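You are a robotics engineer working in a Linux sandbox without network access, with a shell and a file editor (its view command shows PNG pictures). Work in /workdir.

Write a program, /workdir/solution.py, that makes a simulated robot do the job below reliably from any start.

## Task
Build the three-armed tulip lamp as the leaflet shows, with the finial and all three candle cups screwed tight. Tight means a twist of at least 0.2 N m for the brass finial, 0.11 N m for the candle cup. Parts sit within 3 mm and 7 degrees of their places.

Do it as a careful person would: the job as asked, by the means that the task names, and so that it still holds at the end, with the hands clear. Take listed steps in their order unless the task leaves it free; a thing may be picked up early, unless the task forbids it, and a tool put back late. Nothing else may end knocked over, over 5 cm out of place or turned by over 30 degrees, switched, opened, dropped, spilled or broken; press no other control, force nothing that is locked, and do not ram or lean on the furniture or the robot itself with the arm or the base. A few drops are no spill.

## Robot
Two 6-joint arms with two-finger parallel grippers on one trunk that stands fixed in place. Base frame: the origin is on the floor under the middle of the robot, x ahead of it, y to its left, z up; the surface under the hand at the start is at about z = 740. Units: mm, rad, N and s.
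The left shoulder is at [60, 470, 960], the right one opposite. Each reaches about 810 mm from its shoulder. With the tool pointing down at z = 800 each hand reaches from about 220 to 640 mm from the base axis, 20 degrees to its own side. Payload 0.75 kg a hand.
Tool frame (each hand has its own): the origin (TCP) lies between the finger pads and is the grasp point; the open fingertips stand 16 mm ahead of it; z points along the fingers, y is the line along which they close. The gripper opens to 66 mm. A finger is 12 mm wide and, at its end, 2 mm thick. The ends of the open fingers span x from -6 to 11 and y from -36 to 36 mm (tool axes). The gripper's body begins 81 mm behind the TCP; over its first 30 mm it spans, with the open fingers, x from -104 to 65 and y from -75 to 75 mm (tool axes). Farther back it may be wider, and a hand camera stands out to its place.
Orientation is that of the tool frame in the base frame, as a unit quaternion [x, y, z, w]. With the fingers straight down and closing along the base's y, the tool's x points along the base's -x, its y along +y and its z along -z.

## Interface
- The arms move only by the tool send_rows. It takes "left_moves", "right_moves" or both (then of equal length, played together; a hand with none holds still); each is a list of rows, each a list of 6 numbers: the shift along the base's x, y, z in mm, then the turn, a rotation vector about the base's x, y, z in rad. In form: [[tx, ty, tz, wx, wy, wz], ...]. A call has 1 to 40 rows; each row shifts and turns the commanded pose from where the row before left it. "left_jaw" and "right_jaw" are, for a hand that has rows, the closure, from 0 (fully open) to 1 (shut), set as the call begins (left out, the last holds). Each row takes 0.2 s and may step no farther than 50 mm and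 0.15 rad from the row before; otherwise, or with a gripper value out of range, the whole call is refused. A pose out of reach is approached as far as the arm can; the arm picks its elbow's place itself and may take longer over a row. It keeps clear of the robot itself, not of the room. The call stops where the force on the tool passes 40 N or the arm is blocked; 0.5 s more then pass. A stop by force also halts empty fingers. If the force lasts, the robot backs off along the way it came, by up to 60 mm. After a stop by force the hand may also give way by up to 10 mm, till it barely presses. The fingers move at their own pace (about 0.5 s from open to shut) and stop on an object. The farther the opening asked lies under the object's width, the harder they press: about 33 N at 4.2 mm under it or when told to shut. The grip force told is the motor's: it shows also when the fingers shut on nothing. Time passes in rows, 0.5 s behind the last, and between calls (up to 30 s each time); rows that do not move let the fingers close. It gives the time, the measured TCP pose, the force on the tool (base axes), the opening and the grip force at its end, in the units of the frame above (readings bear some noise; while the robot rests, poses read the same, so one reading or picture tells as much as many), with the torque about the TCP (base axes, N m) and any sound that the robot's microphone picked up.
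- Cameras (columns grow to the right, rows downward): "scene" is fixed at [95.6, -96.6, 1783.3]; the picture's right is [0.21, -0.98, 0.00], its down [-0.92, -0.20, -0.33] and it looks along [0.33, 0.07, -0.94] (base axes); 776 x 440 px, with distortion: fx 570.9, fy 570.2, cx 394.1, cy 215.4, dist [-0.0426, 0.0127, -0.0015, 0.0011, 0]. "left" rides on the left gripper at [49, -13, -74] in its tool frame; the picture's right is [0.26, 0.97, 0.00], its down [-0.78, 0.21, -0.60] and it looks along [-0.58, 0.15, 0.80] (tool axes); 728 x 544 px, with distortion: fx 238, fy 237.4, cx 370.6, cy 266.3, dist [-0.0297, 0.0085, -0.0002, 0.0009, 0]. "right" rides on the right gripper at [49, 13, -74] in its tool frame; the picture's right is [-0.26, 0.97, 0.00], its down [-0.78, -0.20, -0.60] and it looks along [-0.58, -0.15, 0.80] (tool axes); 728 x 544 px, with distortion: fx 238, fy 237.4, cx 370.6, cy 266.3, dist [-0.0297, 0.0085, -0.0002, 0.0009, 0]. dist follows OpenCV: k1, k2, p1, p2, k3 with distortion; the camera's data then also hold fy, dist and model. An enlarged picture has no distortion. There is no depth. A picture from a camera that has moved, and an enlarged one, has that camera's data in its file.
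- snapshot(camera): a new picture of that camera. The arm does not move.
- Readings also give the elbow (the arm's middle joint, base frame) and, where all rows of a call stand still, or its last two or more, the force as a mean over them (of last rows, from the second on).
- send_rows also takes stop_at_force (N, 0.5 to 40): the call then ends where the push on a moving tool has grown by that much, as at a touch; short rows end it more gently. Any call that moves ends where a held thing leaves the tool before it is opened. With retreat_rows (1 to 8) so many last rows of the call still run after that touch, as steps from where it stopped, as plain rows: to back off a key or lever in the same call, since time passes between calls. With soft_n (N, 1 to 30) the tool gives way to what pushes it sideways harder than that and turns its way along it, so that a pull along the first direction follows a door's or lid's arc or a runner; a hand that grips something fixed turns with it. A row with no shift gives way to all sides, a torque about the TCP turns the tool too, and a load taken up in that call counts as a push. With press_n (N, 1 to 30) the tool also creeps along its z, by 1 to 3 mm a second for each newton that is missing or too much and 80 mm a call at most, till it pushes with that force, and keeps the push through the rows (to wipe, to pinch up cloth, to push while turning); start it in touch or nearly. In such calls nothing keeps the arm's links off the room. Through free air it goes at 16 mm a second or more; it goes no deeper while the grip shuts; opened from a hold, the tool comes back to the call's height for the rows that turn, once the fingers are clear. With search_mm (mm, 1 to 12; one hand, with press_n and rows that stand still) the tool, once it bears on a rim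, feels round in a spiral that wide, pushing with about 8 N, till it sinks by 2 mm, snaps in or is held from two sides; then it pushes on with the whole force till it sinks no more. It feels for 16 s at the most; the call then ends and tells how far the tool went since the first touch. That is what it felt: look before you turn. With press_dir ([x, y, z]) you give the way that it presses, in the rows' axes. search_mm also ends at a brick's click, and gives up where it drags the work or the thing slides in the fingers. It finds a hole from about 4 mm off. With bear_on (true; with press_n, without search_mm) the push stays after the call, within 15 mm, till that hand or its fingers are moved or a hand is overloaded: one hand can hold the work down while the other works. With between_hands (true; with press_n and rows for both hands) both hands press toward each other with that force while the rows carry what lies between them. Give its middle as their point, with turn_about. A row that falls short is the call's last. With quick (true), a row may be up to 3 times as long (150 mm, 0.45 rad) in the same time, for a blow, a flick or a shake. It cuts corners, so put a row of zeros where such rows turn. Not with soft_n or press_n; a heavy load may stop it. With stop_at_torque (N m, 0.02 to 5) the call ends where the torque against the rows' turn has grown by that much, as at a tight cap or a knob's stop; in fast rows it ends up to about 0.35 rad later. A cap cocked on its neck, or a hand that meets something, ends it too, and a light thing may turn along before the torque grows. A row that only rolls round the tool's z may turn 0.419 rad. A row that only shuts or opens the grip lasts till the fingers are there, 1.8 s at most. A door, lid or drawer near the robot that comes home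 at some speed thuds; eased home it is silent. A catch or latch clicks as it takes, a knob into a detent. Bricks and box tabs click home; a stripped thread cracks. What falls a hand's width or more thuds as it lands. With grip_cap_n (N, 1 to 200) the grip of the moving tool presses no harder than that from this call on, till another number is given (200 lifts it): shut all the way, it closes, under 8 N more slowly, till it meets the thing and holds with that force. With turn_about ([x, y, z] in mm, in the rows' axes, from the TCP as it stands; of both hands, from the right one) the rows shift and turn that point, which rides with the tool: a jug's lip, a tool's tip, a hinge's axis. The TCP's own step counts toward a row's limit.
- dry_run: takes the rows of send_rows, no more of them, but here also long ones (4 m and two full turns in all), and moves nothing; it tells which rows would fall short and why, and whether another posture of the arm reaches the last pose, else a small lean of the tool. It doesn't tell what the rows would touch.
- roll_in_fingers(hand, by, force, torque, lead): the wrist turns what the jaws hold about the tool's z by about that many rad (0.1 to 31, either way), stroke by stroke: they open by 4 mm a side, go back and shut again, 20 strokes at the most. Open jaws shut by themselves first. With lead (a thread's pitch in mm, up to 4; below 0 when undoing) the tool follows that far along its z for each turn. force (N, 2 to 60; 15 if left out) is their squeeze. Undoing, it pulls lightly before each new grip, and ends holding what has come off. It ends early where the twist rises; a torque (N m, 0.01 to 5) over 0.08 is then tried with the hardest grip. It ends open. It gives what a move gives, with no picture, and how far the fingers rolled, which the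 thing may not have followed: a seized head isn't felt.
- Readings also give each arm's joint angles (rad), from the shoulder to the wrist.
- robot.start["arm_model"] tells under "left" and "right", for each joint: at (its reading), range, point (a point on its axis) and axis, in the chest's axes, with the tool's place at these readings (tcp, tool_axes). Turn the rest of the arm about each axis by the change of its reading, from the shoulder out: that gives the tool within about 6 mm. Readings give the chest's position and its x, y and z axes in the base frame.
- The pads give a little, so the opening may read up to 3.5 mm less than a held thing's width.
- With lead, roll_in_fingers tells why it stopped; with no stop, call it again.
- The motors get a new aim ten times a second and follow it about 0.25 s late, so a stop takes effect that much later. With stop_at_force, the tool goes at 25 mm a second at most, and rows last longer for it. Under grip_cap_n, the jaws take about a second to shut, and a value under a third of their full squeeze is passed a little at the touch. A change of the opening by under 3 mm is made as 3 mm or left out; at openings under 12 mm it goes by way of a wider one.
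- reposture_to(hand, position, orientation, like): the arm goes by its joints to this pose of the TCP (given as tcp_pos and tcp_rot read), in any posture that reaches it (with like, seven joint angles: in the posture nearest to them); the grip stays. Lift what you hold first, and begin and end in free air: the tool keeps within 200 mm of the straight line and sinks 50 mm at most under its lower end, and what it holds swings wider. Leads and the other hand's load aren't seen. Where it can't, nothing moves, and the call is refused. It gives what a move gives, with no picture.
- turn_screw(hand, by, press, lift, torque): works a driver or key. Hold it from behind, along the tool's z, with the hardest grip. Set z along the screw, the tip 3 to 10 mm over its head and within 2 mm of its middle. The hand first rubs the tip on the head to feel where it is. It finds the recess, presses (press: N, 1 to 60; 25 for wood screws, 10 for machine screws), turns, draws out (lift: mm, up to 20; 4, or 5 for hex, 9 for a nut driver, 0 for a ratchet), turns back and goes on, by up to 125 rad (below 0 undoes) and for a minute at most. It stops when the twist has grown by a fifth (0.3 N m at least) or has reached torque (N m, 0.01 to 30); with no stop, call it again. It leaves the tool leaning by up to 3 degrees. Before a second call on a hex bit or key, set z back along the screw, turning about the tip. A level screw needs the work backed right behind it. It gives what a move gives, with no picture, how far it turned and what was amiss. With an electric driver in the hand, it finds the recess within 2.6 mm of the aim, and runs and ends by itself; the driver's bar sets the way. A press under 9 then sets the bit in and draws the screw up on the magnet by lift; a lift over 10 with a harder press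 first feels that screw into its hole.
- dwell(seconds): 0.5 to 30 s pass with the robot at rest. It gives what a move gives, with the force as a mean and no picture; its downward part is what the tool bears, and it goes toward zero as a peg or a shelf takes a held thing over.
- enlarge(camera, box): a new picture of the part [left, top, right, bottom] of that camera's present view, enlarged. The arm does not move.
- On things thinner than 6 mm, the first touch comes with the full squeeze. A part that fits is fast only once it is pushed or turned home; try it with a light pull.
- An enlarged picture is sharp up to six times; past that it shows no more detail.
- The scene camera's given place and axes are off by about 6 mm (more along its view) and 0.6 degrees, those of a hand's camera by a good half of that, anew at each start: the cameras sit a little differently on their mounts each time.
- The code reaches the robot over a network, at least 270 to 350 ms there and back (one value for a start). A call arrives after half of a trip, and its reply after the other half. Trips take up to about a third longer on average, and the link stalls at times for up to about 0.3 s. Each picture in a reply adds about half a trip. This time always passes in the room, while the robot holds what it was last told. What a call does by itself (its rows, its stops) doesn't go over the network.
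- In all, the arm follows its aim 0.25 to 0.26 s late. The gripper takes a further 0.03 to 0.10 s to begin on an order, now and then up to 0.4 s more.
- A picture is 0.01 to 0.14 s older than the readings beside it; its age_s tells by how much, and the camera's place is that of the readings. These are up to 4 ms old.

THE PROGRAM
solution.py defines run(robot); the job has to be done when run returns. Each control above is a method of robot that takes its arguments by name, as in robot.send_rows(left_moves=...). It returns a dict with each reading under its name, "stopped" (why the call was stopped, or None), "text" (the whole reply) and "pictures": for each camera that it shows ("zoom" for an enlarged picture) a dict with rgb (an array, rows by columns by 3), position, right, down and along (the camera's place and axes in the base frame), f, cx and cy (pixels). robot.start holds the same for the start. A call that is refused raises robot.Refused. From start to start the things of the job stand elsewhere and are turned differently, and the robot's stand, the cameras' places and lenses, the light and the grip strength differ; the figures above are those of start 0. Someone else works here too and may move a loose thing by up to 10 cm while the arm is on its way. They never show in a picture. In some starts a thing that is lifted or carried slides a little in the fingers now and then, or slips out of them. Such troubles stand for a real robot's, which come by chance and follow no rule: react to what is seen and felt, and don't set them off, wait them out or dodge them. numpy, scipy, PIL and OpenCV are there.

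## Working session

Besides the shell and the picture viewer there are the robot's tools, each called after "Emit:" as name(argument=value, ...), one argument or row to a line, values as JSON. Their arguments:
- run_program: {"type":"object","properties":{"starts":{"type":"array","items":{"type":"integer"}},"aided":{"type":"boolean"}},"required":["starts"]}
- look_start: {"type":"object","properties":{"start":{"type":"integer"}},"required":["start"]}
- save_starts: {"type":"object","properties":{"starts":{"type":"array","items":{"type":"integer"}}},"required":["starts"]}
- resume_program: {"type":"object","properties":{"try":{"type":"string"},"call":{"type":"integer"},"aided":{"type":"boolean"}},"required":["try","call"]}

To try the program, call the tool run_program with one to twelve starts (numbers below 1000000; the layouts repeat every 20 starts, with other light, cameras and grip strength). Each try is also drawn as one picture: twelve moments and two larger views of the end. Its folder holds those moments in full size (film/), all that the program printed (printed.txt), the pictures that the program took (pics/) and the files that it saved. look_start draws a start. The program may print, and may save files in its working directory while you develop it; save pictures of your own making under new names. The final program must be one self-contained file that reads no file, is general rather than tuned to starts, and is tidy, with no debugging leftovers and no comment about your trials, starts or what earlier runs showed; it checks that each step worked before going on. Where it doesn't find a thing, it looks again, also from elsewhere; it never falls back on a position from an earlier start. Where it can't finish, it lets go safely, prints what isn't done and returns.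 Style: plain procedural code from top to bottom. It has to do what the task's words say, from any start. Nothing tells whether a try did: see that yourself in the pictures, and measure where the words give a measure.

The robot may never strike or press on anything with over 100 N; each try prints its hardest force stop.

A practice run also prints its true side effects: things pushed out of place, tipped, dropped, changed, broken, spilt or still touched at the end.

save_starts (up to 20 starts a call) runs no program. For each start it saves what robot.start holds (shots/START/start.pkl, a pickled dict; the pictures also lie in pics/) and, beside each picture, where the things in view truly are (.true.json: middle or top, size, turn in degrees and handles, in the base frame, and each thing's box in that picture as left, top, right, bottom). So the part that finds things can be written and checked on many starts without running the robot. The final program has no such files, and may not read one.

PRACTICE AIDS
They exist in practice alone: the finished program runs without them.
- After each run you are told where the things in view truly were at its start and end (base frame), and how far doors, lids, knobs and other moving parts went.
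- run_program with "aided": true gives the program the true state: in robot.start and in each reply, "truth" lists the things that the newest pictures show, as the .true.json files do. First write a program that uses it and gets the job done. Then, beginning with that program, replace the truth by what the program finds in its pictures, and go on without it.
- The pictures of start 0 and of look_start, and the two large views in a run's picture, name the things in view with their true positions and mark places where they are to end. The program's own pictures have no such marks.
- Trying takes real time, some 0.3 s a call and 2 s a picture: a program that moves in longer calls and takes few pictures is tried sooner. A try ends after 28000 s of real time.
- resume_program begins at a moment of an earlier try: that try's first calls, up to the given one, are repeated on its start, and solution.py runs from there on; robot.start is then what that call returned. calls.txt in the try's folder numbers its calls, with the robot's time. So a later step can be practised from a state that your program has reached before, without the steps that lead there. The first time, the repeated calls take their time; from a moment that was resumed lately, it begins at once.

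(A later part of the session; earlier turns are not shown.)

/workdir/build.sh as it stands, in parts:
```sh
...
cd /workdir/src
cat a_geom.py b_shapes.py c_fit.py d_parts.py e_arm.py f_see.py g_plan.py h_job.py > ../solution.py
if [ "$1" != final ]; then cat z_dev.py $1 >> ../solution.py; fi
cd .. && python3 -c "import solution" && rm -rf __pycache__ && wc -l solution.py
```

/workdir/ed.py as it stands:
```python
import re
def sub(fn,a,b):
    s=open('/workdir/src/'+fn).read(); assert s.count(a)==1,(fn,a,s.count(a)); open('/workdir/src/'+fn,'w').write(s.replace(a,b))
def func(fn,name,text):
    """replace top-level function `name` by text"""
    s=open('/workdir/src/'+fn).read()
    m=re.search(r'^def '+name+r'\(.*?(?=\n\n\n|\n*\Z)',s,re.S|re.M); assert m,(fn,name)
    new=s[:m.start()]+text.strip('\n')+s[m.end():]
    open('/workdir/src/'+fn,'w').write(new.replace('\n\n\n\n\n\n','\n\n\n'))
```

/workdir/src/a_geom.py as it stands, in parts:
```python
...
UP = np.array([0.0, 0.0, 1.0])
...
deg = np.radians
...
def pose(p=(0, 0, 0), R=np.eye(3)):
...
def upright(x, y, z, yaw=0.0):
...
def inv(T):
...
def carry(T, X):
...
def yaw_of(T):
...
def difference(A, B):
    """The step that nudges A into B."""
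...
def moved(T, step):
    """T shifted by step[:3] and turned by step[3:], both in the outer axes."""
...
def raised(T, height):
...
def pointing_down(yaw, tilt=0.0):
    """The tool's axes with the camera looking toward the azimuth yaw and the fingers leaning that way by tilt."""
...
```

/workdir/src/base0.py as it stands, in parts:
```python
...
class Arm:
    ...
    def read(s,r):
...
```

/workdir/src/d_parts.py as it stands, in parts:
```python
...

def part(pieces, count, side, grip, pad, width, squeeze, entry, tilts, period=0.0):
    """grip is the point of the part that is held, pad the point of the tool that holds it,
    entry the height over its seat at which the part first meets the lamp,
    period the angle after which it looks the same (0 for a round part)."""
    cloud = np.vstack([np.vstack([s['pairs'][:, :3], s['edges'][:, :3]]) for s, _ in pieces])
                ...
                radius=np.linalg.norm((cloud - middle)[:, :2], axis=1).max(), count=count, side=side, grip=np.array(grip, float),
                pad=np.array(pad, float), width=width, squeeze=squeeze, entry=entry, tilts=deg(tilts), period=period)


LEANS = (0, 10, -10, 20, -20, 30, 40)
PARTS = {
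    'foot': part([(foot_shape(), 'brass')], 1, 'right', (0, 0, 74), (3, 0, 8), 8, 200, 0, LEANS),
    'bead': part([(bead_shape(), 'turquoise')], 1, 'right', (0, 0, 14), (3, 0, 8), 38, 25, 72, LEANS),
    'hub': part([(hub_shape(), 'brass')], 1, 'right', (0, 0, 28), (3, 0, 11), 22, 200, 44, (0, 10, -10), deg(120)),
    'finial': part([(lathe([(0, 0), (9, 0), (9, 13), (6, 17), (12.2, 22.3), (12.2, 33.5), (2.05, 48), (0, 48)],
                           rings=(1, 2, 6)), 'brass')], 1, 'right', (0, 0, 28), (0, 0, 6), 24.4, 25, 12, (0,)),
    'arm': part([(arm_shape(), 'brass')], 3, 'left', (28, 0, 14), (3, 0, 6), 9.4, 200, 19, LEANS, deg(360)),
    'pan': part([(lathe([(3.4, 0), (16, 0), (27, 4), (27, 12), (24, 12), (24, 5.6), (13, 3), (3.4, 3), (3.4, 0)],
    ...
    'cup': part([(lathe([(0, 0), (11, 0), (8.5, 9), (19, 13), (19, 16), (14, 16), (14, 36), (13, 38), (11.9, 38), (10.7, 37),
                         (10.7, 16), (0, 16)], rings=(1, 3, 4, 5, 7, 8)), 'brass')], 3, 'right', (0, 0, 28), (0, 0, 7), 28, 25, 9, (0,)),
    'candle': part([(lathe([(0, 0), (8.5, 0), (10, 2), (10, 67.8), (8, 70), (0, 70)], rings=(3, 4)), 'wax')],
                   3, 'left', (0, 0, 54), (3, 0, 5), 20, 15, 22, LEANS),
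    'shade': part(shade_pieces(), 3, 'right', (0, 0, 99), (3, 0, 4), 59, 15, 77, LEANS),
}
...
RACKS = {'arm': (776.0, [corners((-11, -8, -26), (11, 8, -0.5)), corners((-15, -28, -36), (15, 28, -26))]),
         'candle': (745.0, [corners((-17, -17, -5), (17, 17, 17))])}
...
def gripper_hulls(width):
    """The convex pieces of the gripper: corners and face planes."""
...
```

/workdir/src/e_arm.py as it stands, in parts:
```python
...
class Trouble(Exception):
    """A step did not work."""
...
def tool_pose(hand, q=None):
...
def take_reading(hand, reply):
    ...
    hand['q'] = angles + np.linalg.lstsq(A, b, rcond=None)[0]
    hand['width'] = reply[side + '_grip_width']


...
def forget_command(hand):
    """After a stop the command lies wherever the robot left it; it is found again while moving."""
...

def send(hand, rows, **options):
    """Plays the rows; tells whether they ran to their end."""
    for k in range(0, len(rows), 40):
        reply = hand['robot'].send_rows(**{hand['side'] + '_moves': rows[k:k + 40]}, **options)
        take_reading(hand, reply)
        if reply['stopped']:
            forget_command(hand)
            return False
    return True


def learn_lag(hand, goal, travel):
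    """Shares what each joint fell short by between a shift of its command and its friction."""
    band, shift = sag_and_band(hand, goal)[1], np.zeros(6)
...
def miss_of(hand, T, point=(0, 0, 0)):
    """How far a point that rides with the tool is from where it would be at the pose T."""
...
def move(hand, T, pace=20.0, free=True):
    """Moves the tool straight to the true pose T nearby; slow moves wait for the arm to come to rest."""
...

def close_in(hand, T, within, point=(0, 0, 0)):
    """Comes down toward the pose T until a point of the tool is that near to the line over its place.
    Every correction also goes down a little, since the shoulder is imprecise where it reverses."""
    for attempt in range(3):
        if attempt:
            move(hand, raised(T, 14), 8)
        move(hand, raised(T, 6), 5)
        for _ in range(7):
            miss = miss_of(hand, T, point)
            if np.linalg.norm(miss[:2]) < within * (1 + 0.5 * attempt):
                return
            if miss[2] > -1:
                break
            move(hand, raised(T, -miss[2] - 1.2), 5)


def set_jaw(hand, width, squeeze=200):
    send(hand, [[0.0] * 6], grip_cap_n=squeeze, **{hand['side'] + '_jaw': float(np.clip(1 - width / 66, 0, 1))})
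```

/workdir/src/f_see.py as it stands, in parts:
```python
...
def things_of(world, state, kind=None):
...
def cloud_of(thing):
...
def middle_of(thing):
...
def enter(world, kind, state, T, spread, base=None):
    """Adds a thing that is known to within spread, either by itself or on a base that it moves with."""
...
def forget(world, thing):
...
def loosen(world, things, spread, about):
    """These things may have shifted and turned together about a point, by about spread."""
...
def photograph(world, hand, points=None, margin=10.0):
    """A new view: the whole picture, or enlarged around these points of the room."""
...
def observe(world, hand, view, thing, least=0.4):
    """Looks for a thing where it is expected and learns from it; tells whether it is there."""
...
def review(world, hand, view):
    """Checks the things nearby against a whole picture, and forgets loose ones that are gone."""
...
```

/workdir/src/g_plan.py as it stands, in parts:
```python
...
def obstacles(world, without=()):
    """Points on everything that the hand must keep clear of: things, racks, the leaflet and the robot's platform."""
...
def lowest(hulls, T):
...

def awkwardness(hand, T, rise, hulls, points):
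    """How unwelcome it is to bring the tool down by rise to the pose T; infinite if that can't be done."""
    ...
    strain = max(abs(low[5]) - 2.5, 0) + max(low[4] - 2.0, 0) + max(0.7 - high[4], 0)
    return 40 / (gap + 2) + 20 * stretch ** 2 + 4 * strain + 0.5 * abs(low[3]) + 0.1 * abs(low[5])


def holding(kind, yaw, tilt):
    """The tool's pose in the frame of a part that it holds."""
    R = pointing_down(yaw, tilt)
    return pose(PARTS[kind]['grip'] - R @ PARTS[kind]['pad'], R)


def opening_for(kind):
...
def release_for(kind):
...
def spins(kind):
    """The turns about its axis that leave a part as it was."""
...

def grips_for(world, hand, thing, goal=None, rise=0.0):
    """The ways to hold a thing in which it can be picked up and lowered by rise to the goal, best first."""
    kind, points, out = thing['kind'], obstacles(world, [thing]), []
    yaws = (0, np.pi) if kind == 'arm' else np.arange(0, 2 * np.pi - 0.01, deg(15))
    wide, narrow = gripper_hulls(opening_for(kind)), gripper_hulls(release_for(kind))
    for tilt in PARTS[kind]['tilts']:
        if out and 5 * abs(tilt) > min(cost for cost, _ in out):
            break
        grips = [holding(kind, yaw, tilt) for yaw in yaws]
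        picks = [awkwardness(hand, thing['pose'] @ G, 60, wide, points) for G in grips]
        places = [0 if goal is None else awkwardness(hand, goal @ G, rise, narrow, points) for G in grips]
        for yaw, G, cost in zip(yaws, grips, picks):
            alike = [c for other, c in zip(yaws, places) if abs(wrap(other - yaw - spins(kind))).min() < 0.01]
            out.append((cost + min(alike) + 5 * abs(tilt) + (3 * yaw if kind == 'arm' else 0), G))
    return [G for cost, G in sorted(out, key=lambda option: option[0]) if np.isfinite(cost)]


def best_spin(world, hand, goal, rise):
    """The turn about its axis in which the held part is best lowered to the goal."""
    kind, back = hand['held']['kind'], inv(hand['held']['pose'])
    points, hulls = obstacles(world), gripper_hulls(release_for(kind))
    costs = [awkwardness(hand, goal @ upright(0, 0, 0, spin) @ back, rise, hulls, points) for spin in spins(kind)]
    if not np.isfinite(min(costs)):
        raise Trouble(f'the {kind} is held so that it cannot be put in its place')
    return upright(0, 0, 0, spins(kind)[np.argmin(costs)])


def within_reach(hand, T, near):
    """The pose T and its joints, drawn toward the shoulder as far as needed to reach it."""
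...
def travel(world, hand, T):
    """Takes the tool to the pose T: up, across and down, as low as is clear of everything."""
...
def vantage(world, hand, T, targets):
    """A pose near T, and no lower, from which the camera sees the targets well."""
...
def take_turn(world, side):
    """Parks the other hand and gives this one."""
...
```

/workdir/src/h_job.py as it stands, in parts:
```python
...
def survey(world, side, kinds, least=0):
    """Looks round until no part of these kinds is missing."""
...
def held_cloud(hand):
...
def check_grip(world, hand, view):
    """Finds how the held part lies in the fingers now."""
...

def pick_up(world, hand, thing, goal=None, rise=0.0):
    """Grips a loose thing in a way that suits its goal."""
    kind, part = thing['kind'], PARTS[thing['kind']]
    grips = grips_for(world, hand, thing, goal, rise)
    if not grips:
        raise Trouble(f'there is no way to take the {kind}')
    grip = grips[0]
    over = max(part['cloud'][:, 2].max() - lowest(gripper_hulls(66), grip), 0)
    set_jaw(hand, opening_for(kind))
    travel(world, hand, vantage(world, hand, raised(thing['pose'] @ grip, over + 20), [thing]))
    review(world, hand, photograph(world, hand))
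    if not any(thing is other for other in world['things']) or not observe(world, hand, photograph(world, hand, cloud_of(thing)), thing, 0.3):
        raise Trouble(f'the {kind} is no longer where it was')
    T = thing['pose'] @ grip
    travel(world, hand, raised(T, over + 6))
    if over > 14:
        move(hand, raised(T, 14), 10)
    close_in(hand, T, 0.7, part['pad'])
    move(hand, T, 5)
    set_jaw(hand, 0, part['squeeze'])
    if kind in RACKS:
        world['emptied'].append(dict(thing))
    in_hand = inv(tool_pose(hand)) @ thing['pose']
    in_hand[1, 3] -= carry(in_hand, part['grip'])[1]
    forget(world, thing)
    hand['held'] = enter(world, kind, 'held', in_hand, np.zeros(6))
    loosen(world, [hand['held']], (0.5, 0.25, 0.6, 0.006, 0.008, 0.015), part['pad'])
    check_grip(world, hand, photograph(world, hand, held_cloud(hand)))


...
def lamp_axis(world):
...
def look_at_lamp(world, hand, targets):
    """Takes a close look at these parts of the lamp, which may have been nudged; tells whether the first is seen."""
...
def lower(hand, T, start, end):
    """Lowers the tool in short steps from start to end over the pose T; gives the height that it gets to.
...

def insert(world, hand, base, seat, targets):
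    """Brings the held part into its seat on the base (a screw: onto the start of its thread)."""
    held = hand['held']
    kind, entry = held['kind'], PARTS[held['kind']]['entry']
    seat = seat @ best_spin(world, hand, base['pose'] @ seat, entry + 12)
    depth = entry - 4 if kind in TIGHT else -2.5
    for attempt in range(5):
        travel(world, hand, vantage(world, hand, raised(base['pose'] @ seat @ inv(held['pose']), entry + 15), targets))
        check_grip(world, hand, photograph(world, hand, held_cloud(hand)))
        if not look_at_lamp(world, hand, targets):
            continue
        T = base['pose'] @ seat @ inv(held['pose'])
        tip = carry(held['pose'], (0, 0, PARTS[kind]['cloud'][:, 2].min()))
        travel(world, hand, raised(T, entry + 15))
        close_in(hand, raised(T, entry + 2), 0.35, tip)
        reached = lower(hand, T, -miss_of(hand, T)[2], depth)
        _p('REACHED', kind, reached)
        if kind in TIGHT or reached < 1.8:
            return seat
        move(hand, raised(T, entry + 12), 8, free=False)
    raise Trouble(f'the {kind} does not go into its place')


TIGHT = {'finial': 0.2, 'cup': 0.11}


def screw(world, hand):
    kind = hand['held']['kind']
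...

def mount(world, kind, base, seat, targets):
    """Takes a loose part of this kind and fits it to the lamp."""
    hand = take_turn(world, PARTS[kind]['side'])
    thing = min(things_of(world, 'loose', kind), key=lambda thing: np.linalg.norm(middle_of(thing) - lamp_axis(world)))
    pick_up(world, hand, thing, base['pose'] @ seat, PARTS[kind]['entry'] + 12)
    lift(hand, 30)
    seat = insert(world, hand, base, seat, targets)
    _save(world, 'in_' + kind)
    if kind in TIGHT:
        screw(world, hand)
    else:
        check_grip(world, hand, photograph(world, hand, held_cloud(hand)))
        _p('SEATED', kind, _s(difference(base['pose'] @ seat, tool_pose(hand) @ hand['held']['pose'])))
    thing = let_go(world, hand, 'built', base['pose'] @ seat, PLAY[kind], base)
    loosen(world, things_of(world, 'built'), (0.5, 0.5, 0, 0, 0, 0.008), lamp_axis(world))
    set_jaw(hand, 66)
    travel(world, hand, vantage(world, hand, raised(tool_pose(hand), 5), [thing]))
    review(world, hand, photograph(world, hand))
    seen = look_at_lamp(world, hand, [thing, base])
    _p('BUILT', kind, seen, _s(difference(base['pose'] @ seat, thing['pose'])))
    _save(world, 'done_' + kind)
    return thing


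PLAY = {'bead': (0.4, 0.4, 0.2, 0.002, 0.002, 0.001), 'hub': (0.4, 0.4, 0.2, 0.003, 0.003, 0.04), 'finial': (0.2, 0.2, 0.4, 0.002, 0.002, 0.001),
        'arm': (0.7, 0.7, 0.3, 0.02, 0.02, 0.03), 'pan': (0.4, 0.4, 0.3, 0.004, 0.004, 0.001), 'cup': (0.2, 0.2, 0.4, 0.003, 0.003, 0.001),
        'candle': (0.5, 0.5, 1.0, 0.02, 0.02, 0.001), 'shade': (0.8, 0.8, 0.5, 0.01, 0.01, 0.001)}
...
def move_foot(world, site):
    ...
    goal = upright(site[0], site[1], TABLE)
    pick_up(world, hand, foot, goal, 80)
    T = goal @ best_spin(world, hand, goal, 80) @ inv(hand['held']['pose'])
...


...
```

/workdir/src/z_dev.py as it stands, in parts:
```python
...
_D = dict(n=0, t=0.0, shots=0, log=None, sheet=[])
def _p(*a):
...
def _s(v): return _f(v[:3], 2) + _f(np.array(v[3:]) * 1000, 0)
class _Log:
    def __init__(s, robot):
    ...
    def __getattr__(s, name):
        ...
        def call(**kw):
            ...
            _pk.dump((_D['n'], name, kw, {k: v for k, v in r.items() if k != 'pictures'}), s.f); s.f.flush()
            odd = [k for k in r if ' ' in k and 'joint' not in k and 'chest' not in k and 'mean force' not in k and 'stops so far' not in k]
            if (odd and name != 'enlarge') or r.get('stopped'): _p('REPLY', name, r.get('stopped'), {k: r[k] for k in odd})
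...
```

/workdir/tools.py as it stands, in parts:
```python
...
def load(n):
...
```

```bash
cd /workdir && head -150 runs/017*/dev.txt | grep -v "^.\{0,14\}\(arm\|pan\|candle\|cup\|shade\) loose" | cut -c1-260 | awk 'NR<16 || NR%4==0'
```

```text
[195 422s]   move r 1 touch (280.7 -29.0 904.8) miss (0.05 -0.42 -0.55)(-1 -0 -0) F (2 -0 4)
[196 423s]   move r 1 touch (280.7 -29.0 902.8) miss (-0.19 -0.79 -2.17)(-2 1 -0) F (-1 0 6)
[197 426s]   move r 2 touch (280.7 -29.0 900.8) miss (-0.52 0.14 -1.04)(3 -1 0) F (0 -2 9)
[198 426s] [{'name': 'lamp foot', 'centre': [280.0, -23.0, 806.0], 'size': [136.0, 136.0, 132.0], 'yaw': -47.0, 'tilt': 0, 'foot_top_z': [740.0, 872.0]}, {'name': 'turquoise bead', 'centre': [280.0, -23.0, 814.0], 'size': [38.0, 38.0, 28.0], 'yaw': 156.0, 'til
[200 430s] roll 1.65 q6 1.092 lag 0.0072 tq -0.070 (282.3 -29.4 900.3) w 24.2 10.3 [('foot', None, -47.0), ('hub', None, 45.0), ('finial', None, -82.0)]
[201 432s] roll 1.65 q6 2.744 lag 0.0074 tq -0.080 (281.3 -30.7 899.8) w 24.2 11.3 [('foot', None, -47.0), ('hub', None, 45.0), ('finial', None, -177.0)]
[203 437s] roll -5.45 q6 -2.692 lag -0.0048 tq 0.097 (279.3 -30.0 895.8) w 33.1 0.1 [('foot', None, -47.0), ('hub', None, 45.0), ('finial', None, -177.0)]
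[204 439s]   move r 1 free (280.8 -29.2 897.4) miss (0.50 0.05 0.02)(9 -8 0) F (6 12 -2)
[206 443s] roll 2.72 q6 0.024 lag 0.0022 tq -0.048 (280.6 -30.2 898.2) w 24.3 8.5 [('foot', None, -47.0), ('hub', None, 45.0), ('finial', None, 30.0)]
[207 445s] roll 2.72 q6 2.744 lag 0.0060 tq -0.042 (281.4 -29.0 900.3) w 24.3 8.5 [('foot', None, -47.0), ('hub', None, 45.0), ('finial', None, -124.0)]
[209 450s] roll -5.45 q6 -2.690 lag -0.0065 tq 0.009 (281.6 -28.7 901.2) w 33.3 0.0 [('foot', None, -47.0), ('hub', None, 45.0), ('finial', None, -124.0)]
[210 452s]   move r 2 free (280.8 -29.2 896.3) miss (-0.15 -0.27 0.53)(2 -2 -2) F (2 1 5)
[212 457s] roll 2.72 q6 0.024 lag 0.0082 tq -0.102 (280.6 -30.3 894.0) w 22.6 9.0 [('foot', None, -47.0), ('hub', None, 45.0), ('finial', None, 82.0)]
[213 460s] roll 2.72 q6 2.745 lag 0.0072 tq -0.060 (281.5 -28.8 893.5) w 22.5 9.2 [('foot', None, -47.0), ('hub', None, 45.0), ('finial', None, -74.0)]
[215 465s] roll -5.45 q6 -2.695 lag -0.0050 tq -0.012 (279.5 -28.7 891.0) w 32.5 0.1 [('foot', None, -47.0), ('hub', None, 45.0), ('finial', None, -74.0)]
[216 467s]   move r 2 free (280.8 -29.2 895.2) miss (-1.21 -0.36 -1.49)(-2 2 -2) F (7 15 -2)
[221 473s] roll 0.20 q6 -2.010 lag 0.0106 tq -0.084 (282.1 -29.9 896.8) w 23.7 33.4 [('foot', None, -47.0), ('hub', None, 45.0), ('finial', None, -113.0)]
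[226 478s] roll 0.20 q6 -1.203 lag 0.0036 tq -0.048 (282.0 -30.8 896.6) w 23.7 33.2 [('foot', None, -47.0), ('hub', None, 45.0), ('finial', None, -159.0)]
[230 483s] roll 0.20 q6 -0.400 lag 0.0002 tq -0.051 (280.7 -30.6 896.5) w 23.7 32.8 [('foot', None, -47.0), ('hub', None, 45.0), ('finial', None, 155.0)]
[235 489s] roll 0.20 q6 0.397 lag 0.0039 tq -0.082 (280.2 -30.4 896.6) w 23.7 32.9 [('foot', None, -47.0), ('hub', None, 45.0), ('finial', None, 110.0)]
[239 494s] roll 0.20 q6 1.198 lag 0.0022 tq -0.058 (280.7 -30.7 896.7) w 23.7 32.8 [('foot', None, -53.0), ('hub', None, 39.0), ('finial', None, 64.0)]
[244 499s] roll 0.20 q6 2.000 lag 0.0008 tq -0.048 (281.0 -31.2 896.6) w 23.7 33.0 [('foot', None, -59.0), ('hub', None, 33.0), ('finial', None, 18.0)]
[249 508s] roll -5.30 q6 -2.691 lag -0.0092 tq 0.007 (281.3 -29.0 898.4) w 33.7 0.2 [('foot', None, -59.0), ('hub', None, 33.0), ('finial', None, -16.0)]
[254 515s] roll 0.20 q6 -2.193 lag 0.0053 tq -0.040 (282.8 -31.8 892.3) w 22.1 32.5 [('foot', None, -59.0), ('hub', None, 34.0), ('finial', None, -43.0)]
[259 521s] roll 0.20 q6 -1.388 lag 0.0007 tq -0.070 (282.4 -32.6 892.1) w 22.1 33.1 [('foot', None, -59.0), ('hub', None, 34.0), ('finial', None, -89.0)]
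[263 526s] roll 0.20 q6 -0.584 lag -0.0030 tq -0.090 (281.4 -32.8 891.9) w 22.1 33.1 [('foot', None, -59.0), ('hub', None, 34.0), ('finial', None, -135.0)]
[268 531s] roll 0.20 q6 0.216 lag -0.0039 tq -0.040 (280.4 -32.2 891.4) w 22.0 31.9 [('foot', None, -59.0), ('hub', None, 34.0), ('finial', None, 180.0)]
[272 536s] roll 0.20 q6 1.009 lag 0.0022 tq -0.060 (279.9 -31.3 891.3) w 22.0 32.8 [('foot', None, -59.0), ('hub', None, 34.0), ('finial', None, 134.0)]
[277 542s] roll 0.20 q6 1.812 lag -0.0007 tq -0.070 (280.6 -30.2 891.1) w 22.0 32.4 [('foot', None, -59.0), ('hub', None, 34.0), ('finial', None, 88.0)]
[282 547s] roll 0.20 q6 2.606 lag 0.0055 tq -0.059 (281.6 -30.1 890.9) w 22.0 32.9 [('foot', None, -59.0), ('hub', None, 34.0), ('finial', None, 43.0)]
[288 558s] roll 0.20 q6 -2.400 lag 0.0010 tq -0.027 (282.1 -29.2 895.5) w 23.7 33.4 [('foot', None, -62.0), ('hub', None, 30.0), ('finial', None, 26.0)]
[293 564s] roll 0.20 q6 -1.599 lag -0.0002 tq -0.062 (282.0 -29.8 895.2) w 23.7 32.7 [('foot', None, -64.0), ('hub', None, 29.0), ('finial', None, -20.0)]
[298 569s] roll 0.20 q6 -0.803 lag 0.0041 tq -0.037 (280.4 -29.1 895.3) w 23.7 33.3 [('foot', None, -65.0), ('hub', None, 28.0), ('finial', None, -66.0)]
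[302 574s] roll 0.20 q6 0.003 lag -0.0025 tq -0.042 (279.0 -28.3 895.2) w 23.7 32.6 [('foot', None, -66.0), ('hub', None, 27.0), ('finial', None, -112.0)]
[307 580s] roll 0.20 q6 0.799 lag 0.0011 tq -0.021 (279.4 -28.3 895.4) w 23.7 33.0 [('foot', None, -68.0), ('hub', None, 25.0), ('finial', None, -157.0)]
[311 585s] roll 0.20 q6 1.596 lag 0.0035 tq -0.009 (281.8 -28.6 895.4) w 23.7 33.2 [('foot', None, -79.0), ('hub', None, 14.0), ('finial', None, 157.0)]
[316 590s] roll 0.20 q6 2.398 lag 0.0016 tq -0.056 (283.4 -29.4 895.7) w 23.7 32.9 [('foot', None, -80.0), ('hub', None, 12.0), ('finial', None, 111.0)]
[321 600s] total 29.789832368748705
[328 610s] roll -0.02 q6 0.976 lag -0.0160 tq 0.072 (280.9 -31.0 893.1) w 23.8 32.6 [('foot', None, -82.0), ('hub', None, 11.0), ('finial', None, 138.0)]
[332 616s] roll -0.02 q6 0.887 lag -0.0073 tq 0.063 (280.9 -31.3 893.1) w 23.8 33.2 [('foot', None, -82.0), ('hub', None, 11.0), ('finial', None, 143.0)]
[336 621s] roll -0.02 q6 0.807 lag -0.0079 tq 0.063 (280.9 -31.4 893.3) w 23.8 33.0 [('foot', None, -82.0), ('hub', None, 11.0), ('finial', None, 148.0)]
[340 626s] roll -0.02 q6 0.721 lag -0.0011 tq 0.059 (280.9 -31.5 893.3) w 23.8 33.0 [('foot', None, -82.0), ('hub', None, 11.0), ('finial', None, 152.0)]
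[344 631s] roll -0.08 q6 0.466 lag -0.0066 tq 0.052 (281.5 -31.4 893.6) w 23.8 32.9 [('foot', None, -82.0), ('hub', None, 11.0), ('finial', None, 167.0)]
[348 636s] roll -0.08 q6 0.148 lag -0.0085 tq 0.050 (281.9 -31.9 893.6) w 23.8 32.7 [('foot', None, -81.0), ('hub', None, 12.0), ('finial', None, -175.0)]
[353 643s]   move r 5 free (282.4 -30.6 955.7) miss (-0.19 0.65 -0.74)(-1 1 0) F (-0 -1 -7)
```

```bash
cd /workdir && python3 -c "
from tools import *
L=load(17)
last=None
for n,name,kw,r in L:
    t={x['name'].split()[-1]:x for x in r.get('truth',[])}
    if 'finial' in t:
        f=t['finial']; s=(tuple(f['centre']),f.get('tilt'),t['foot']['centre'][2] if 'foot' in t else None, t['foot'].get('tilt') if 'foot' in t else None)
        if s!=last: print(n,name,s,f['yaw'],r['right_tcp_pos'][2] if 'right_tcp_pos' in r else '', r.get('right_ft_force'))
        last=s
print(L[5][3]['truth'][:4]); print([x for x in L[5][3]['truth'] if 'finial' in x['name']])
print(L[5][3]['text'])
"; ls runs/017*/pics | head -30
```

```text
195 send_rows ((279.0, -22.0, 895.0), 1, 806.0, 0) 13.0 906.8 [1.5, -0.3, 3.7]
196 send_rows ((280.0, -22.0, 895.0), 0, 806.0, 0) 13.0 906.3 [-0.6, 0.5, 5.5]
197 send_rows ((280.0, -23.0, 891.0), 0, 806.0, 0) 13.0 903.3 [0.0, -1.6, 9.2]
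206 send_rows ((280.0, -23.0, 890.0), 0, 806.0, 0) 30.0 899.6 [4.3, 5.2, -0.2]
212 send_rows ((280.0, -23.0, 889.0), 0, 806.0, 0) 82.0 895.5 [-4.5, -10.7, 1.8]
222 send_rows ((280.0, -23.0, 888.0), 0, 806.0, 0) -125.0 898.1 [2.8, 4.5, -2.0]
237 send_rows ((280.0, -24.0, 888.0), 0, 806.0, 0) 87.0 898.0 [-1.4, -2.2, -4.3]
239 send_rows ((281.0, -24.0, 888.0), 0, 806.0, 0) 64.0 898.1 [2.9, 3.9, -3.4]
240 send_rows ((280.0, -25.0, 888.0), 0, 806.0, 0) 53.0 898.1 [-6.5, -10.7, -8.1]
244 send_rows ((280.0, -26.0, 888.0), 0, 806.0, 0) 18.0 898.0 [-1.6, -1.8, -4.2]
245 send_rows ((280.0, -25.0, 888.0), 0, 806.0, 0) 7.0 897.9 [-0.1, -0.9, -3.6]
255 send_rows ((280.0, -25.0, 887.0), 0, 806.0, 0) -55.0 893.7 [0.9, -4.6, 7.0]
286 send_rows ((280.0, -24.0, 887.0), 0, 806.0, 0) 42.0 897.2 [2.4, 3.9, -2.7]
288 send_rows ((279.0, -23.0, 887.0), 0, 806.0, 0) 26.0 896.8 [2.0, 4.7, -2.2]
291 send_rows ((279.0, -22.0, 886.0), 0, 806.0, 0) 3.0 896.6 [4.1, 5.8, -2.6]
294 send_rows ((279.0, -21.0, 886.0), 0, 806.0, 0) -31.0 896.6 [0.6, 1.4, -5.0]
299 send_rows ((279.0, -20.0, 886.0), 0, 806.0, 0) -77.0 896.5 [2.5, 8.2, -0.9]
303 send_rows ((280.0, -20.0, 886.0), 0, 806.0, 0) -123.0 896.7 [-0.7, 0.0, -5.5]
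304 send_rows ((280.0, -21.0, 886.0), 0, 806.0, 0) -134.0 896.8 [-3.4, -4.9, -7.9]
307 send_rows ((280.0, -21.0, 886.0), 0, 807.0, 0) -157.0 896.8 [-6.1, -7.9, -8.6]
308 send_rows ((281.0, -22.0, 886.0), 0, 806.0, 0) -169.0 896.7 [-0.5, 0.3, -5.2]
309 send_rows ((282.0, -23.0, 886.0), 0, 806.0, 0) 180.0 896.7 [1.2, 1.9, -3.3]
313 snapshot ((282.0, -24.0, 886.0), 0, 806.0, 0) 145.0  None
316 send_rows ((282.0, -25.0, 886.0), 0, 806.0, 0) 111.0 897.0 [5.0, 7.0, -2.8]
318 send_rows ((281.0, -25.0, 886.0), 0, 806.0, 0) 99.0 897.3 [1.0, -0.3, -6.8]
326 send_rows ((281.0, -24.0, 886.0), 0, 806.0, 0) 137.0 895.1 [-1.9, -2.4, -7.0]
327 send_rows ((281.0, -25.0, 886.0), 0, 806.0, 0) 138.0 894.8 [2.3, 4.3, -1.4]
328 send_rows ((282.0, -25.0, 886.0), 0, 806.0, 0) 138.0 894.6 [2.3, 3.2, -3.1]
343 send_rows ((282.0, -24.0, 886.0), 0, 806.0, 0) 162.0 895.0 [-3.6, -7.5, -8.9]
[{'name': 'lamp foot', 'centre': [280.0, -23.0, 806.0], 'size': [136.0, 136.0, 132.0], 'yaw': -47.0, 'tilt': 0, 'foot_top_z': [740.0, 872.0]}, {'name': 'turquoise bead', 'centre': [280.0, -23.0, 814.0], 'size': [38.0, 38.0, 28.0], 'yaw': 156.0, 'tilt': 0, 'foot_top_z': [800.0, 828.0]}, {'name': 'lamp hub', 'centre': [276.0, -19.0, 844.0], 'size': [67.0, 58.0, 32.0], 'yaw': 45.0, 'tilt': 0, 'foot_top_z': [828.0, 860.0]}, {'name': 'lamp arm', 'centre': [260.0, 165.0, 782.0], 'size': [90.0, 18.0, 53.0], 'yaw': -90.0, 'tilt': 1, 'foot_top_z': [756.0, 809.0]}]
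[{'name': 'brass finial', 'centre': [280.0, -23.0, 891.0], 'size': [25.0, 25.0, 48.0], 'yaw': -82.0, 'tilt': 0, 'foot_top_z': [867.0, 915.0]}]
t: 429.7
left_tcp_pos: [309.6, 407.4, 1004.7]
left_tcp_rot: [-0.018, 1.0, -0.016, -0.004]
left_ft_force: [0.1, -0.5, -0.8]
left_wrist_torque: [0.03, 0.0, 0.02]
left_grip_width: 66.0
left_grip_force: 0.0
left_joint angles: [0.22, -0.316, 0.0, 2.086, 0.033, 1.374, 0.248]
left_elbow: [24.1, 477.9, 1264.0]
right_tcp_pos: [286.2, -34.8, 901.7]
right_tcp_rot: [0.004, 1.0, -0.017, -0.015]
right_ft_force: [-4.2, -10.8, 0.9]
right_wrist_torque: [0.28, -0.21, 0.07]
right_grip_width: 24.2
right_grip_force: 10.3
right_joint angles: [1.087, 0.564, 0.0, 1.281, 0.01, 1.344, 1.093]
right_elbow: [158.0, -284.1, 1181.9]
right joints allow a turn about the tool's z of: [1.92, -4.014]
chest position: [0.1, -0.2, 960.2]
chest axes: [[1.0, 0.0, 0.0], [0.0, 1.0, 0.0001], [0.0, -0.0001, 1.0]]
239_right.json
239_right.png
268_right.json
268_right.png
276_right.json
276_right.png
285_right.json
285_right.png
302_right.json
302_right.png
310_right.json
310_right.png
318_right.json
318_right.png
327_right.json
327_right.png
335_right.json
335_right.png
343_right.json
343_right.png
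352_right.json
352_right.png
360_right.json
360_right.png
369_right.json
369_right.png
403_right.json
403_right.png
```

```bash
cd /workdir && python3 -c "
from tools import *
out=[]
for run in (16,17):
    L=load(run); tq=[];w=[]
    for n,name,kw,r in L:
        if name=='send_rows' and 'right_moves' in kw:
            R=Rot.from_quat(r['right_tcp_rot']).as_matrix()
            row=np.array(kw['right_moves'][0])
            if np.abs(row[:3]).max()==0 and np.abs(row[3:]).max()>0:
                tq.append((n,np.array(r['right_wrist_torque'])@R[:,2], np.sign(row[3:]@R[:,2])))
    tq=np.array(tq); print(run,[ (int(a),round(b,3)) for a,b,c in tq if c>0][:60] if run==16 else '')
    out.append([(tq[tq[:,2]>0,0],tq[tq[:,2]>0,1]),(tq[tq[:,2]<0,0],tq[tq[:,2]<0,1])])
    l=[r['left_wrist_torque'] for n,name,kw,r in L if 'left_wrist_torque' in r]; print(np.std(l,0),np.mean(l,0))
plot(out,'v/p.png',h=250)
"
```

```text
16 [(199, np.float64(-0.043)), (200, np.float64(-0.038)), (206, np.float64(-0.054)), (207, np.float64(-0.047)), (212, np.float64(-0.034)), (213, np.float64(-0.044)), (218, np.float64(-0.056)), (219, np.float64(-0.039)), (225, np.float64(-0.09)), (226, np.float64(-0.089)), (231, np.float64(-0.086)), (232, np.float64(-0.056)), (237, np.float64(-0.071)), (238, np.float64(-0.086)), (244, np.float64(-0.099)), (245, np.float64(-0.106)), (250, np.float64(-0.004)), (251, np.float64(-0.058)), (256, np.float64(-0.073)), (257, np.float64(-0.074)), (263, np.float64(-0.129)), (264, np.float64(-0.169)), (269, np.float64(-0.062)), (270, np.float64(-0.17)), (271, np.float64(-0.269)), (272, np.float64(-0.265)), (273, np.float64(-0.227)), (274, np.float64(-0.278)), (275, np.float64(-0.316)), (276, np.float64(-0.33)), (277, np.float64(-0.283)), (278, np.float64(-0.31)), (280, np.float64(-0.195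)), (281, np.float64(-0.184)), (282, np.float64(-0.202)), (283, np.float64(-0.145)), (284, np.float64(-0.229)), (285, np.float64(-0.222)), (286, np.float64(-0.293)), (287, np.float64(-0.07)), (288, np.float64(-0.112)), (289, np.float64(-0.163)), (291, np.float64(-0.111)), (292, np.float64(-0.107)), (293, np.float64(-0.062)), (294, np.float64(-0.075)), (295, np.float64(-0.053)), (296, np.float64(-0.153)), (297, np.float64(-0.132)), (298, np.float64(-0.149)), (299, np.float64(-0.123)), (300, np.float64(-0.07))]
[0.02  0.021 0.021] [0.001 0.    0.   ]
17 
[0.016 0.022 0.018] [-0.    -0.002 -0.   ]
```

View /workdir/v/p.png

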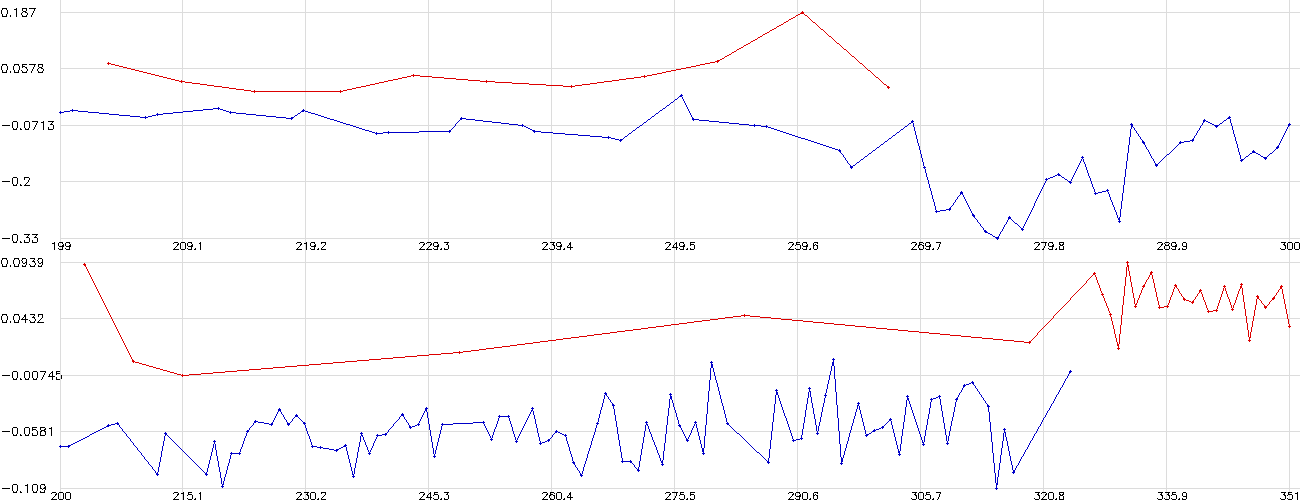

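```bash
cd /workdir && cat > e1.py <<'EOF'
from ed import *
# ---- parts
sub('d_parts.py', '''def part(pieces, count, side, grip, pad, width, squeeze, entry, tilts, period=0.0):
    """grip is the point of the part that is held, pad the point of the tool that holds it,
    entry the height over its seat at which the part first meets the lamp,
    period the angle after which it looks the same (0 for a round part)."""''',
'''def part(pieces, count, side, grip, pad, width, squeeze, entry, tilts, period=0.0, thread=0.0, tight=0.0):
    """grip is the point of the part that is held, pad the point of the tool that holds it,
    entry the height over its seat at which the part first meets the lamp, thread that at which its thread
    catches, tight the twist that it needs, period the angle after which it looks the same (0 for a round part)."""''')
sub('d_parts.py', "tilts=deg(tilts), period=period)", "tilts=deg(tilts), period=period,\n                thread=thread, tight=tight)")
sub('d_parts.py', "(0, 0, 28), (3, 0, 11), 22, 200, 44, (0, 10, -10), deg(120))", "(26, 0, 12), (3.5, 0, 7), 13.5, 200, 44, LEANS, deg(120))")
sub('d_parts.py', "24.4, 25, 12, (0,))", "24.4, 25, 12, (0,), thread=7, tight=0.2)")
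sub('d_parts.py', "(28, 0, 14), (3, 0, 6), 9.4, 200, 19, LEANS, deg(360))", "(3, 0, 7), (3.5, 0, 11.5), 10.8, 200, 19, LEANS, deg(360))")
sub('d_parts.py', "28, 25, 9, (0,))", "28, 25, 9, (0,), thread=5, tight=0.11)")
sub('d_parts.py', "(0, 0, 54), (3, 0, 5)", "(0, 0, 50), (3, 0, 5)")
sub('d_parts.py', "(0, 0, 99), (3, 0, 4)", "(0, 0, 99), (3, 0, 0)")
# ---- arm
sub('e_arm.py', '''    hand['width'] = reply[side + '_grip_width']''', '''    hand['width'] = reply[side + '_grip_width']
    hand['twist'] = -read[:3, 2] @ reply[side + '_wrist_torque']''')
func('e_arm.py', 'send', '''
def send(hand, rows, **options):
    """Plays the rows; tells whether they ran to their end."""
    for k in range(0, len(rows), 40):
        reply = hand['robot'].send_rows(**{hand['side'] + '_moves': rows[k:k + 40]}, **options)
        take_reading(hand, reply)
        if reply['stopped']:
            forget_command(hand)
            if hand['held'] and 'left the tool' in reply['stopped']:
                raise Trouble(f"the {hand['held']['kind']} has slipped out of the fingers")
            return False
    return True
''')
func('e_arm.py', 'close_in', '''
def close_in(hand, T, within, point=(0, 0, 0)):
    """Comes down to the pose T until a point of the tool ends that near to the line over its place.
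    The soft joints are most precise in even steps that all go the same way."""
    for attempt in range(4):
        if attempt:
            move(hand, raised(T, 16), 10)
        for height in (10, 5, 0):
            if -miss_of(hand, T)[2] > height + 2.5:
                move(hand, raised(T, height), 5)
        if np.linalg.norm(miss_of(hand, T, point)[:2]) < within * (1 + 0.25 * attempt):
            return


def roll(hand, angle, rest=1, **options):
    """Turns the tool about its own axis, clockwise from above; tells whether it turned all the way."""
    count = int(abs(angle) / 0.4) + 1
    row = np.r_[0, 0, 0, (hand['command'][:3, 2] * angle / count).round(4)]
    for _ in range(count):
        hand['command'] = moved(hand['command'], row)
    return send(hand, [row.tolist()] * count + [[0.0] * 6] * rest, **options)
''')
# ---- plan
func('g_plan.py', 'holding', '''
def holding(kind, yaw, tilt):
    """The tool's pose in the frame of a part that it holds."""
    R = pointing_down(yaw, tilt)
    return pose(PARTS[kind]['grip'] - R @ PARTS[kind]['pad'], R)
''')
func('g_plan.py', 'grips_for', '''
def grips_for(world, hand, thing, goal=None, rise=0.0):
    """The ways to hold a thing in which it can be picked up and lowered by rise to the goal, best first."""
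    kind, points, out = thing['kind'], obstacles(world, [thing]), []
    wide, narrow = gripper_hulls(opening_for(kind)), gripper_hulls(release_for(kind))
    for tilt in PARTS[kind]['tilts']:
        for facing in (0, np.pi) if PARTS[kind]['period'] else (0,):
            extra = 5 * abs(tilt) + 0.5 * facing
            if out and extra > min(cost for cost, _ in out):
                continue
            grips = [upright(0, 0, 0, spin) @ holding(kind, facing, tilt) for spin in spins(kind)]
            if goal is not None:
                extra += min(awkwardness(hand, goal @ G, rise, narrow, points) for G in grips)
            out += [(awkwardness(hand, thing['pose'] @ G, 60, wide, points) + extra, G) for G in grips]
    return [G for cost, G in sorted(out, key=lambda option: option[0]) if np.isfinite(cost)]
''')
func('g_plan.py', 'best_spin', '''
def best_spin(world, hand, goal, rise):
    """The turn about its axis in which the held part is best lowered to the goal; a screw with the wrist wound back."""
    kind, back = hand['held']['kind'], inv(hand['held']['pose'])
    points, hulls = obstacles(world), gripper_hulls(release_for(kind))
    wrist = -2.4 if PARTS[kind]['thread'] else None
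    costs = [awkwardness(hand, goal @ upright(0, 0, 0, spin) @ back, rise, hulls, points, wrist) for spin in spins(kind)]
    if not np.isfinite(min(costs)):
        raise Trouble(f'the {kind} is held so that it cannot be put in its place')
    return upright(0, 0, 0, spins(kind)[np.argmin(costs)])
''')
sub('g_plan.py', "def awkwardness(hand, T, rise, hulls, points):", "def awkwardness(hand, T, rise, hulls, points, wrist=None):")
sub('g_plan.py', "0.5 * abs(low[3]) + 0.1 * abs(low[5])", "0.5 * abs(low[3]) + (0.1 * abs(low[5]) if wrist is None else abs(low[5] - wrist))")
# ---- job
func('h_job.py', 'pick_up', '''
def pick_up(world, hand, thing, goal=None, rise=0.0):
    """Grips a loose thing in a way that suits its goal."""
    kind, part = thing['kind'], PARTS[thing['kind']]
    grips = grips_for(world, hand, thing, goal, rise)
    if not grips:
        raise Trouble(f'there is no way to take the {kind}')
    grip = grips[0]
    over = max(part['cloud'][:, 2].max() - lowest(gripper_hulls(66), grip), 0)
    set_jaw(hand, opening_for(kind))
    travel(world, hand, vantage(world, hand, raised(thing['pose'] @ grip, over + 20), [thing]))
    review(world, hand, photograph(world, hand))
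    if not any(thing is other for other in world['things']) or not observe(world, hand, photograph(world, hand, cloud_of(thing)), thing, 0.3):
        raise Trouble(f'the {kind} is no longer where it was')
    T = thing['pose'] @ grip
    travel(world, hand, raised(T, over + 8))
    if over > 14:
        move(hand, raised(T, 16), 10)
    close_in(hand, T, 1.0, part['pad'])
    set_jaw(hand, 0, part['squeeze'])
    if kind in RACKS:
        world['emptied'].append(dict(thing))
    in_hand = inv(tool_pose(hand)) @ thing['pose']
    in_hand[1, 3] -= (inv(tool_pose(hand)) @ T @ np.r_[part['pad'], 1])[1]
    forget(world, thing)
    hand['held'] = enter(world, kind, 'held', in_hand, np.zeros(6))
    loosen(world, [hand['held']], (0.5, 0.25, 0.6, 0.006, 0.008, 0.015), part['pad'])
    check_grip(world, hand, photograph(world, hand, held_cloud(hand)))
''')
func('h_job.py', 'lift', '''
def lift(world, hand):
    """Draws the held part up off the table or out of its rack."""
    T = tool_pose(hand)
    for height in (10, 20, 32):
        move(hand, raised(T, height), 6, free=False)
        if -miss_of(hand, T)[2] < height - 12:
            move(hand, T, 6, free=False)
            raise Trouble(f"the {hand['held']['kind']} is stuck")
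    check_grip(world, hand, photograph(world, hand, held_cloud(hand)))
''')
func('h_job.py', 'insert', '''
def insert(world, hand, base, seat, targets):
    """Brings the held part into its seat on the base (a screw: onto the start of its thread)."""
    held = hand['held']
    kind, part = held['kind'], PARTS[held['kind']]
    entry = part['entry']
    seat = seat @ best_spin(world, hand, base['pose'] @ seat, entry + 12)
    for attempt in range(6):
        travel(world, hand, vantage(world, hand, raised(base['pose'] @ seat @ inv(held['pose']), entry + 18), targets))
        check_grip(world, hand, photograph(world, hand, held_cloud(hand)))
        if not look_at_lamp(world, hand, targets):
            continue
        T = base['pose'] @ seat @ inv(held['pose'])
        travel(world, hand, raised(T, entry + 18))
        close_in(hand, raised(T, entry + 2.5), 0.8, carry(held['pose'], (0, 0, part['cloud'][:, 2].min())))
        reached = lower(hand, T, -miss_of(hand, T)[2], part['thread'] - 3.5)
        check_grip(world, hand, photograph(world, hand, held_cloud(hand)))
        off = difference(base['pose'] @ seat, tool_pose(hand) @ held['pose'])
        _p('REACHED', kind, attempt, '%.1f' % reached, _s(off))
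        if off[2] < part['thread'] + 1.8 and np.linalg.norm(off[:2]) < 3:
            return seat
        move(hand, raised(T, entry + 12), 8, free=False)
    raise Trouble(f'the {kind} does not go into its place')
''')
sub('h_job.py', "TIGHT = {'finial': 0.2, 'cup': 0.11}\n\n\n", "")
func('h_job.py', 'screw', '''
def take_again(world, hand, thing, targets, wrist, squeeze):
    """Opens the fingers, winds the wrist back to that angle and grips the screw anew."""
    part = PARTS[thing['kind']]
    set_jaw(hand, release_for(thing['kind']))
    move(hand, raised(tool_pose(hand), 8), 8, free=False)
    roll(hand, wrist - hand['q'][5], 2)
    look_at_lamp(world, hand, targets + [thing])
    T = thing['pose'] @ holding(thing['kind'], yaw_of(inv(thing['pose']) @ tool_pose(hand)) + np.pi, 0)
    move(hand, raised(T, 4.5), 5)
    move(hand, T, 5)
    set_jaw(hand, 0, squeeze)
    return T


def tighten(hand, T, twist):
    """Turns the gripped screw in small steps while bearing down on it, so that the lamp stays put;
    tells whether it took that twist beyond the wrist's own friction."""
    move(hand, raised(T, -10), 5, free=False)
    start, felt = hand['q'][5], [0.0, 0.0]
    while len(felt) < 40 and np.mean(felt[-2:]) < twist:
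        roll(hand, 0.03 if felt[-1] < twist else 0.005, 2)
        felt.append(hand['twist'] - 0.035)
    _p('TIGHTEN', _f(felt, 2), 'turned %.3f' % (hand['q'][5] - start))
    roll(hand, -felt[-1] / 10)
    move(hand, tool_pose(hand), 5, free=False)
    return np.mean(felt[-2:]) >= twist


def screw(world, hand, base, seat, targets):
    """Runs the held part down its thread with a light grip, stroke by stroke, and tightens it."""
    kind, part = hand['held']['kind'], PARTS[hand['held']['kind']]
    set_jaw(hand, 0, 12)
    forget(world, hand['held'])
    hand['held'] = None
    thing = enter(world, kind, 'built', base['pose'] @ seat @ pose(part['thread'] * UP), np.add(PLAY[kind], (0, 0, 0.6, 0, 0, 0)), base)
    for _ in range(16):
        start = hand['q'][5]
        ran = roll(hand, 2.7 - start, stop_at_torque=0.07)
        thing['pose'] = raised(thing['pose'], -(hand['q'][5] - start) / (2 * np.pi))
        loosen(world, [thing], (0, 0, 0.25, 0, 0, 0), thing['pose'][:3, 3])
        _p('STROKE', kind, ran, '%.2f' % (hand['q'][5] - start), 'twist %.2f' % hand['twist'], _s(difference(base['pose'] @ seat, thing['pose'])))
        if not ran:
            move(hand, tool_pose(hand), 5, free=False)
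            if tighten(hand, take_again(world, hand, thing, targets, -1.0, 200), 1.45 * part['tight']):
                return thing
        move(hand, raised(take_again(world, hand, thing, targets, -2.7, 12), -2.5), 5, free=False)
    raise Trouble(f'the {kind} does not get tight')
''')
func('h_job.py', 'let_go', '''
def draw_off(hand, thing):
    """Opens the fingers and draws them off a part."""
    set_jaw(hand, release_for(thing['kind']))
    rise = max(cloud_of(thing)[:, 2].max() - lowest(gripper_hulls(66), tool_pose(hand)), 0) + 14
    move(hand, raised(tool_pose(hand), rise), 10)


def let_go(world, hand, state, T, spread, base=None):
    """Lets go of the held part, which is expected to stay at the pose T."""
    held, hand['held'] = hand['held'], None
    forget(world, held)
    thing = enter(world, held['kind'], state, T, spread, base)
    draw_off(hand, thing)
    return thing
''')
func('h_job.py', 'mount', '''
def mount(world, kind, base, seat, targets):
    """Takes a loose part of this kind and fits it to the lamp."""
    hand = take_turn(world, PARTS[kind]['side'])
    if not things_of(world, 'loose', kind):
        survey(world, hand['side'], [kind])
    thing = min(things_of(world, 'loose', kind), key=lambda thing: np.linalg.norm(middle_of(thing) - lamp_axis(world)))
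    pick_up(world, hand, thing, base['pose'] @ seat, PARTS[kind]['entry'] + 12)
    lift(world, hand)
    seat = insert(world, hand, base, seat, targets)
    _save(world, 'in_' + kind)
    if PARTS[kind]['thread']:
        thing = screw(world, hand, base, seat, targets)
        draw_off(hand, thing)
    else:
        move(hand, tool_pose(hand), 5, free=False)
        thing = let_go(world, hand, 'built', base['pose'] @ seat, PLAY[kind], base)
    loosen(world, things_of(world, 'built'), (0.5, 0.5, 0, 0, 0, 0.008), lamp_axis(world))
    set_jaw(hand, 66)
    travel(world, hand, vantage(world, hand, raised(tool_pose(hand), 5), [thing]))
    review(world, hand, photograph(world, hand))
    seen = look_at_lamp(world, hand, [thing, base])
    _p('BUILT', kind, seen, _s(difference(base['pose'] @ seat, thing['pose'])))
    _save(world, 'done_' + kind)
    return thing
''')
sub('h_job.py', "    pick_up(world, hand, foot, goal, 80)", "    pick_up(world, hand, foot, goal, 80)")
# ---- dev: truth log
sub('z_dev.py', "            odd = [k for k in r if ' ' in k and", "            if r.get('truth'): _truth(r['truth'])\n            odd = [k for k in r if ' ' in k and 'allow a turn' not in k and")
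sub('z_dev.py', "class _Log:", '''def _truth(truth):
    known = _D.setdefault('truth', [])
    for t in truth:
        same = [k for k in known if k['name'] == t['name'] and not k.get('used')]
        k = min(same, key=lambda k: np.linalg.norm(np.subtract(k['centre'], t['centre'])), default=None)
        if k is None or np.linalg.norm(np.subtract(k['centre'], t['centre'])) > 2.5 or abs(k['tilt'] - t['tilt']) > 2 or ('foot' in t['name'] and abs(k['yaw'] - t['yaw']) > 1.5):
            if k is not None or _D['n'] > 60: _p('      TRUTH', t['name'], _f(t['centre'], 0), 'yaw', t['yaw'], 'tilt', t['tilt'])
            if k is not None and ('foot' in t['name'] or np.linalg.norm(np.subtract(k['centre'], t['centre'])) < 40): known.remove(k)
            known.append(dict(t))
class _Log:''')
EOF
python3 e1.py && ./build.sh
```

```text
1634 solution.py
```

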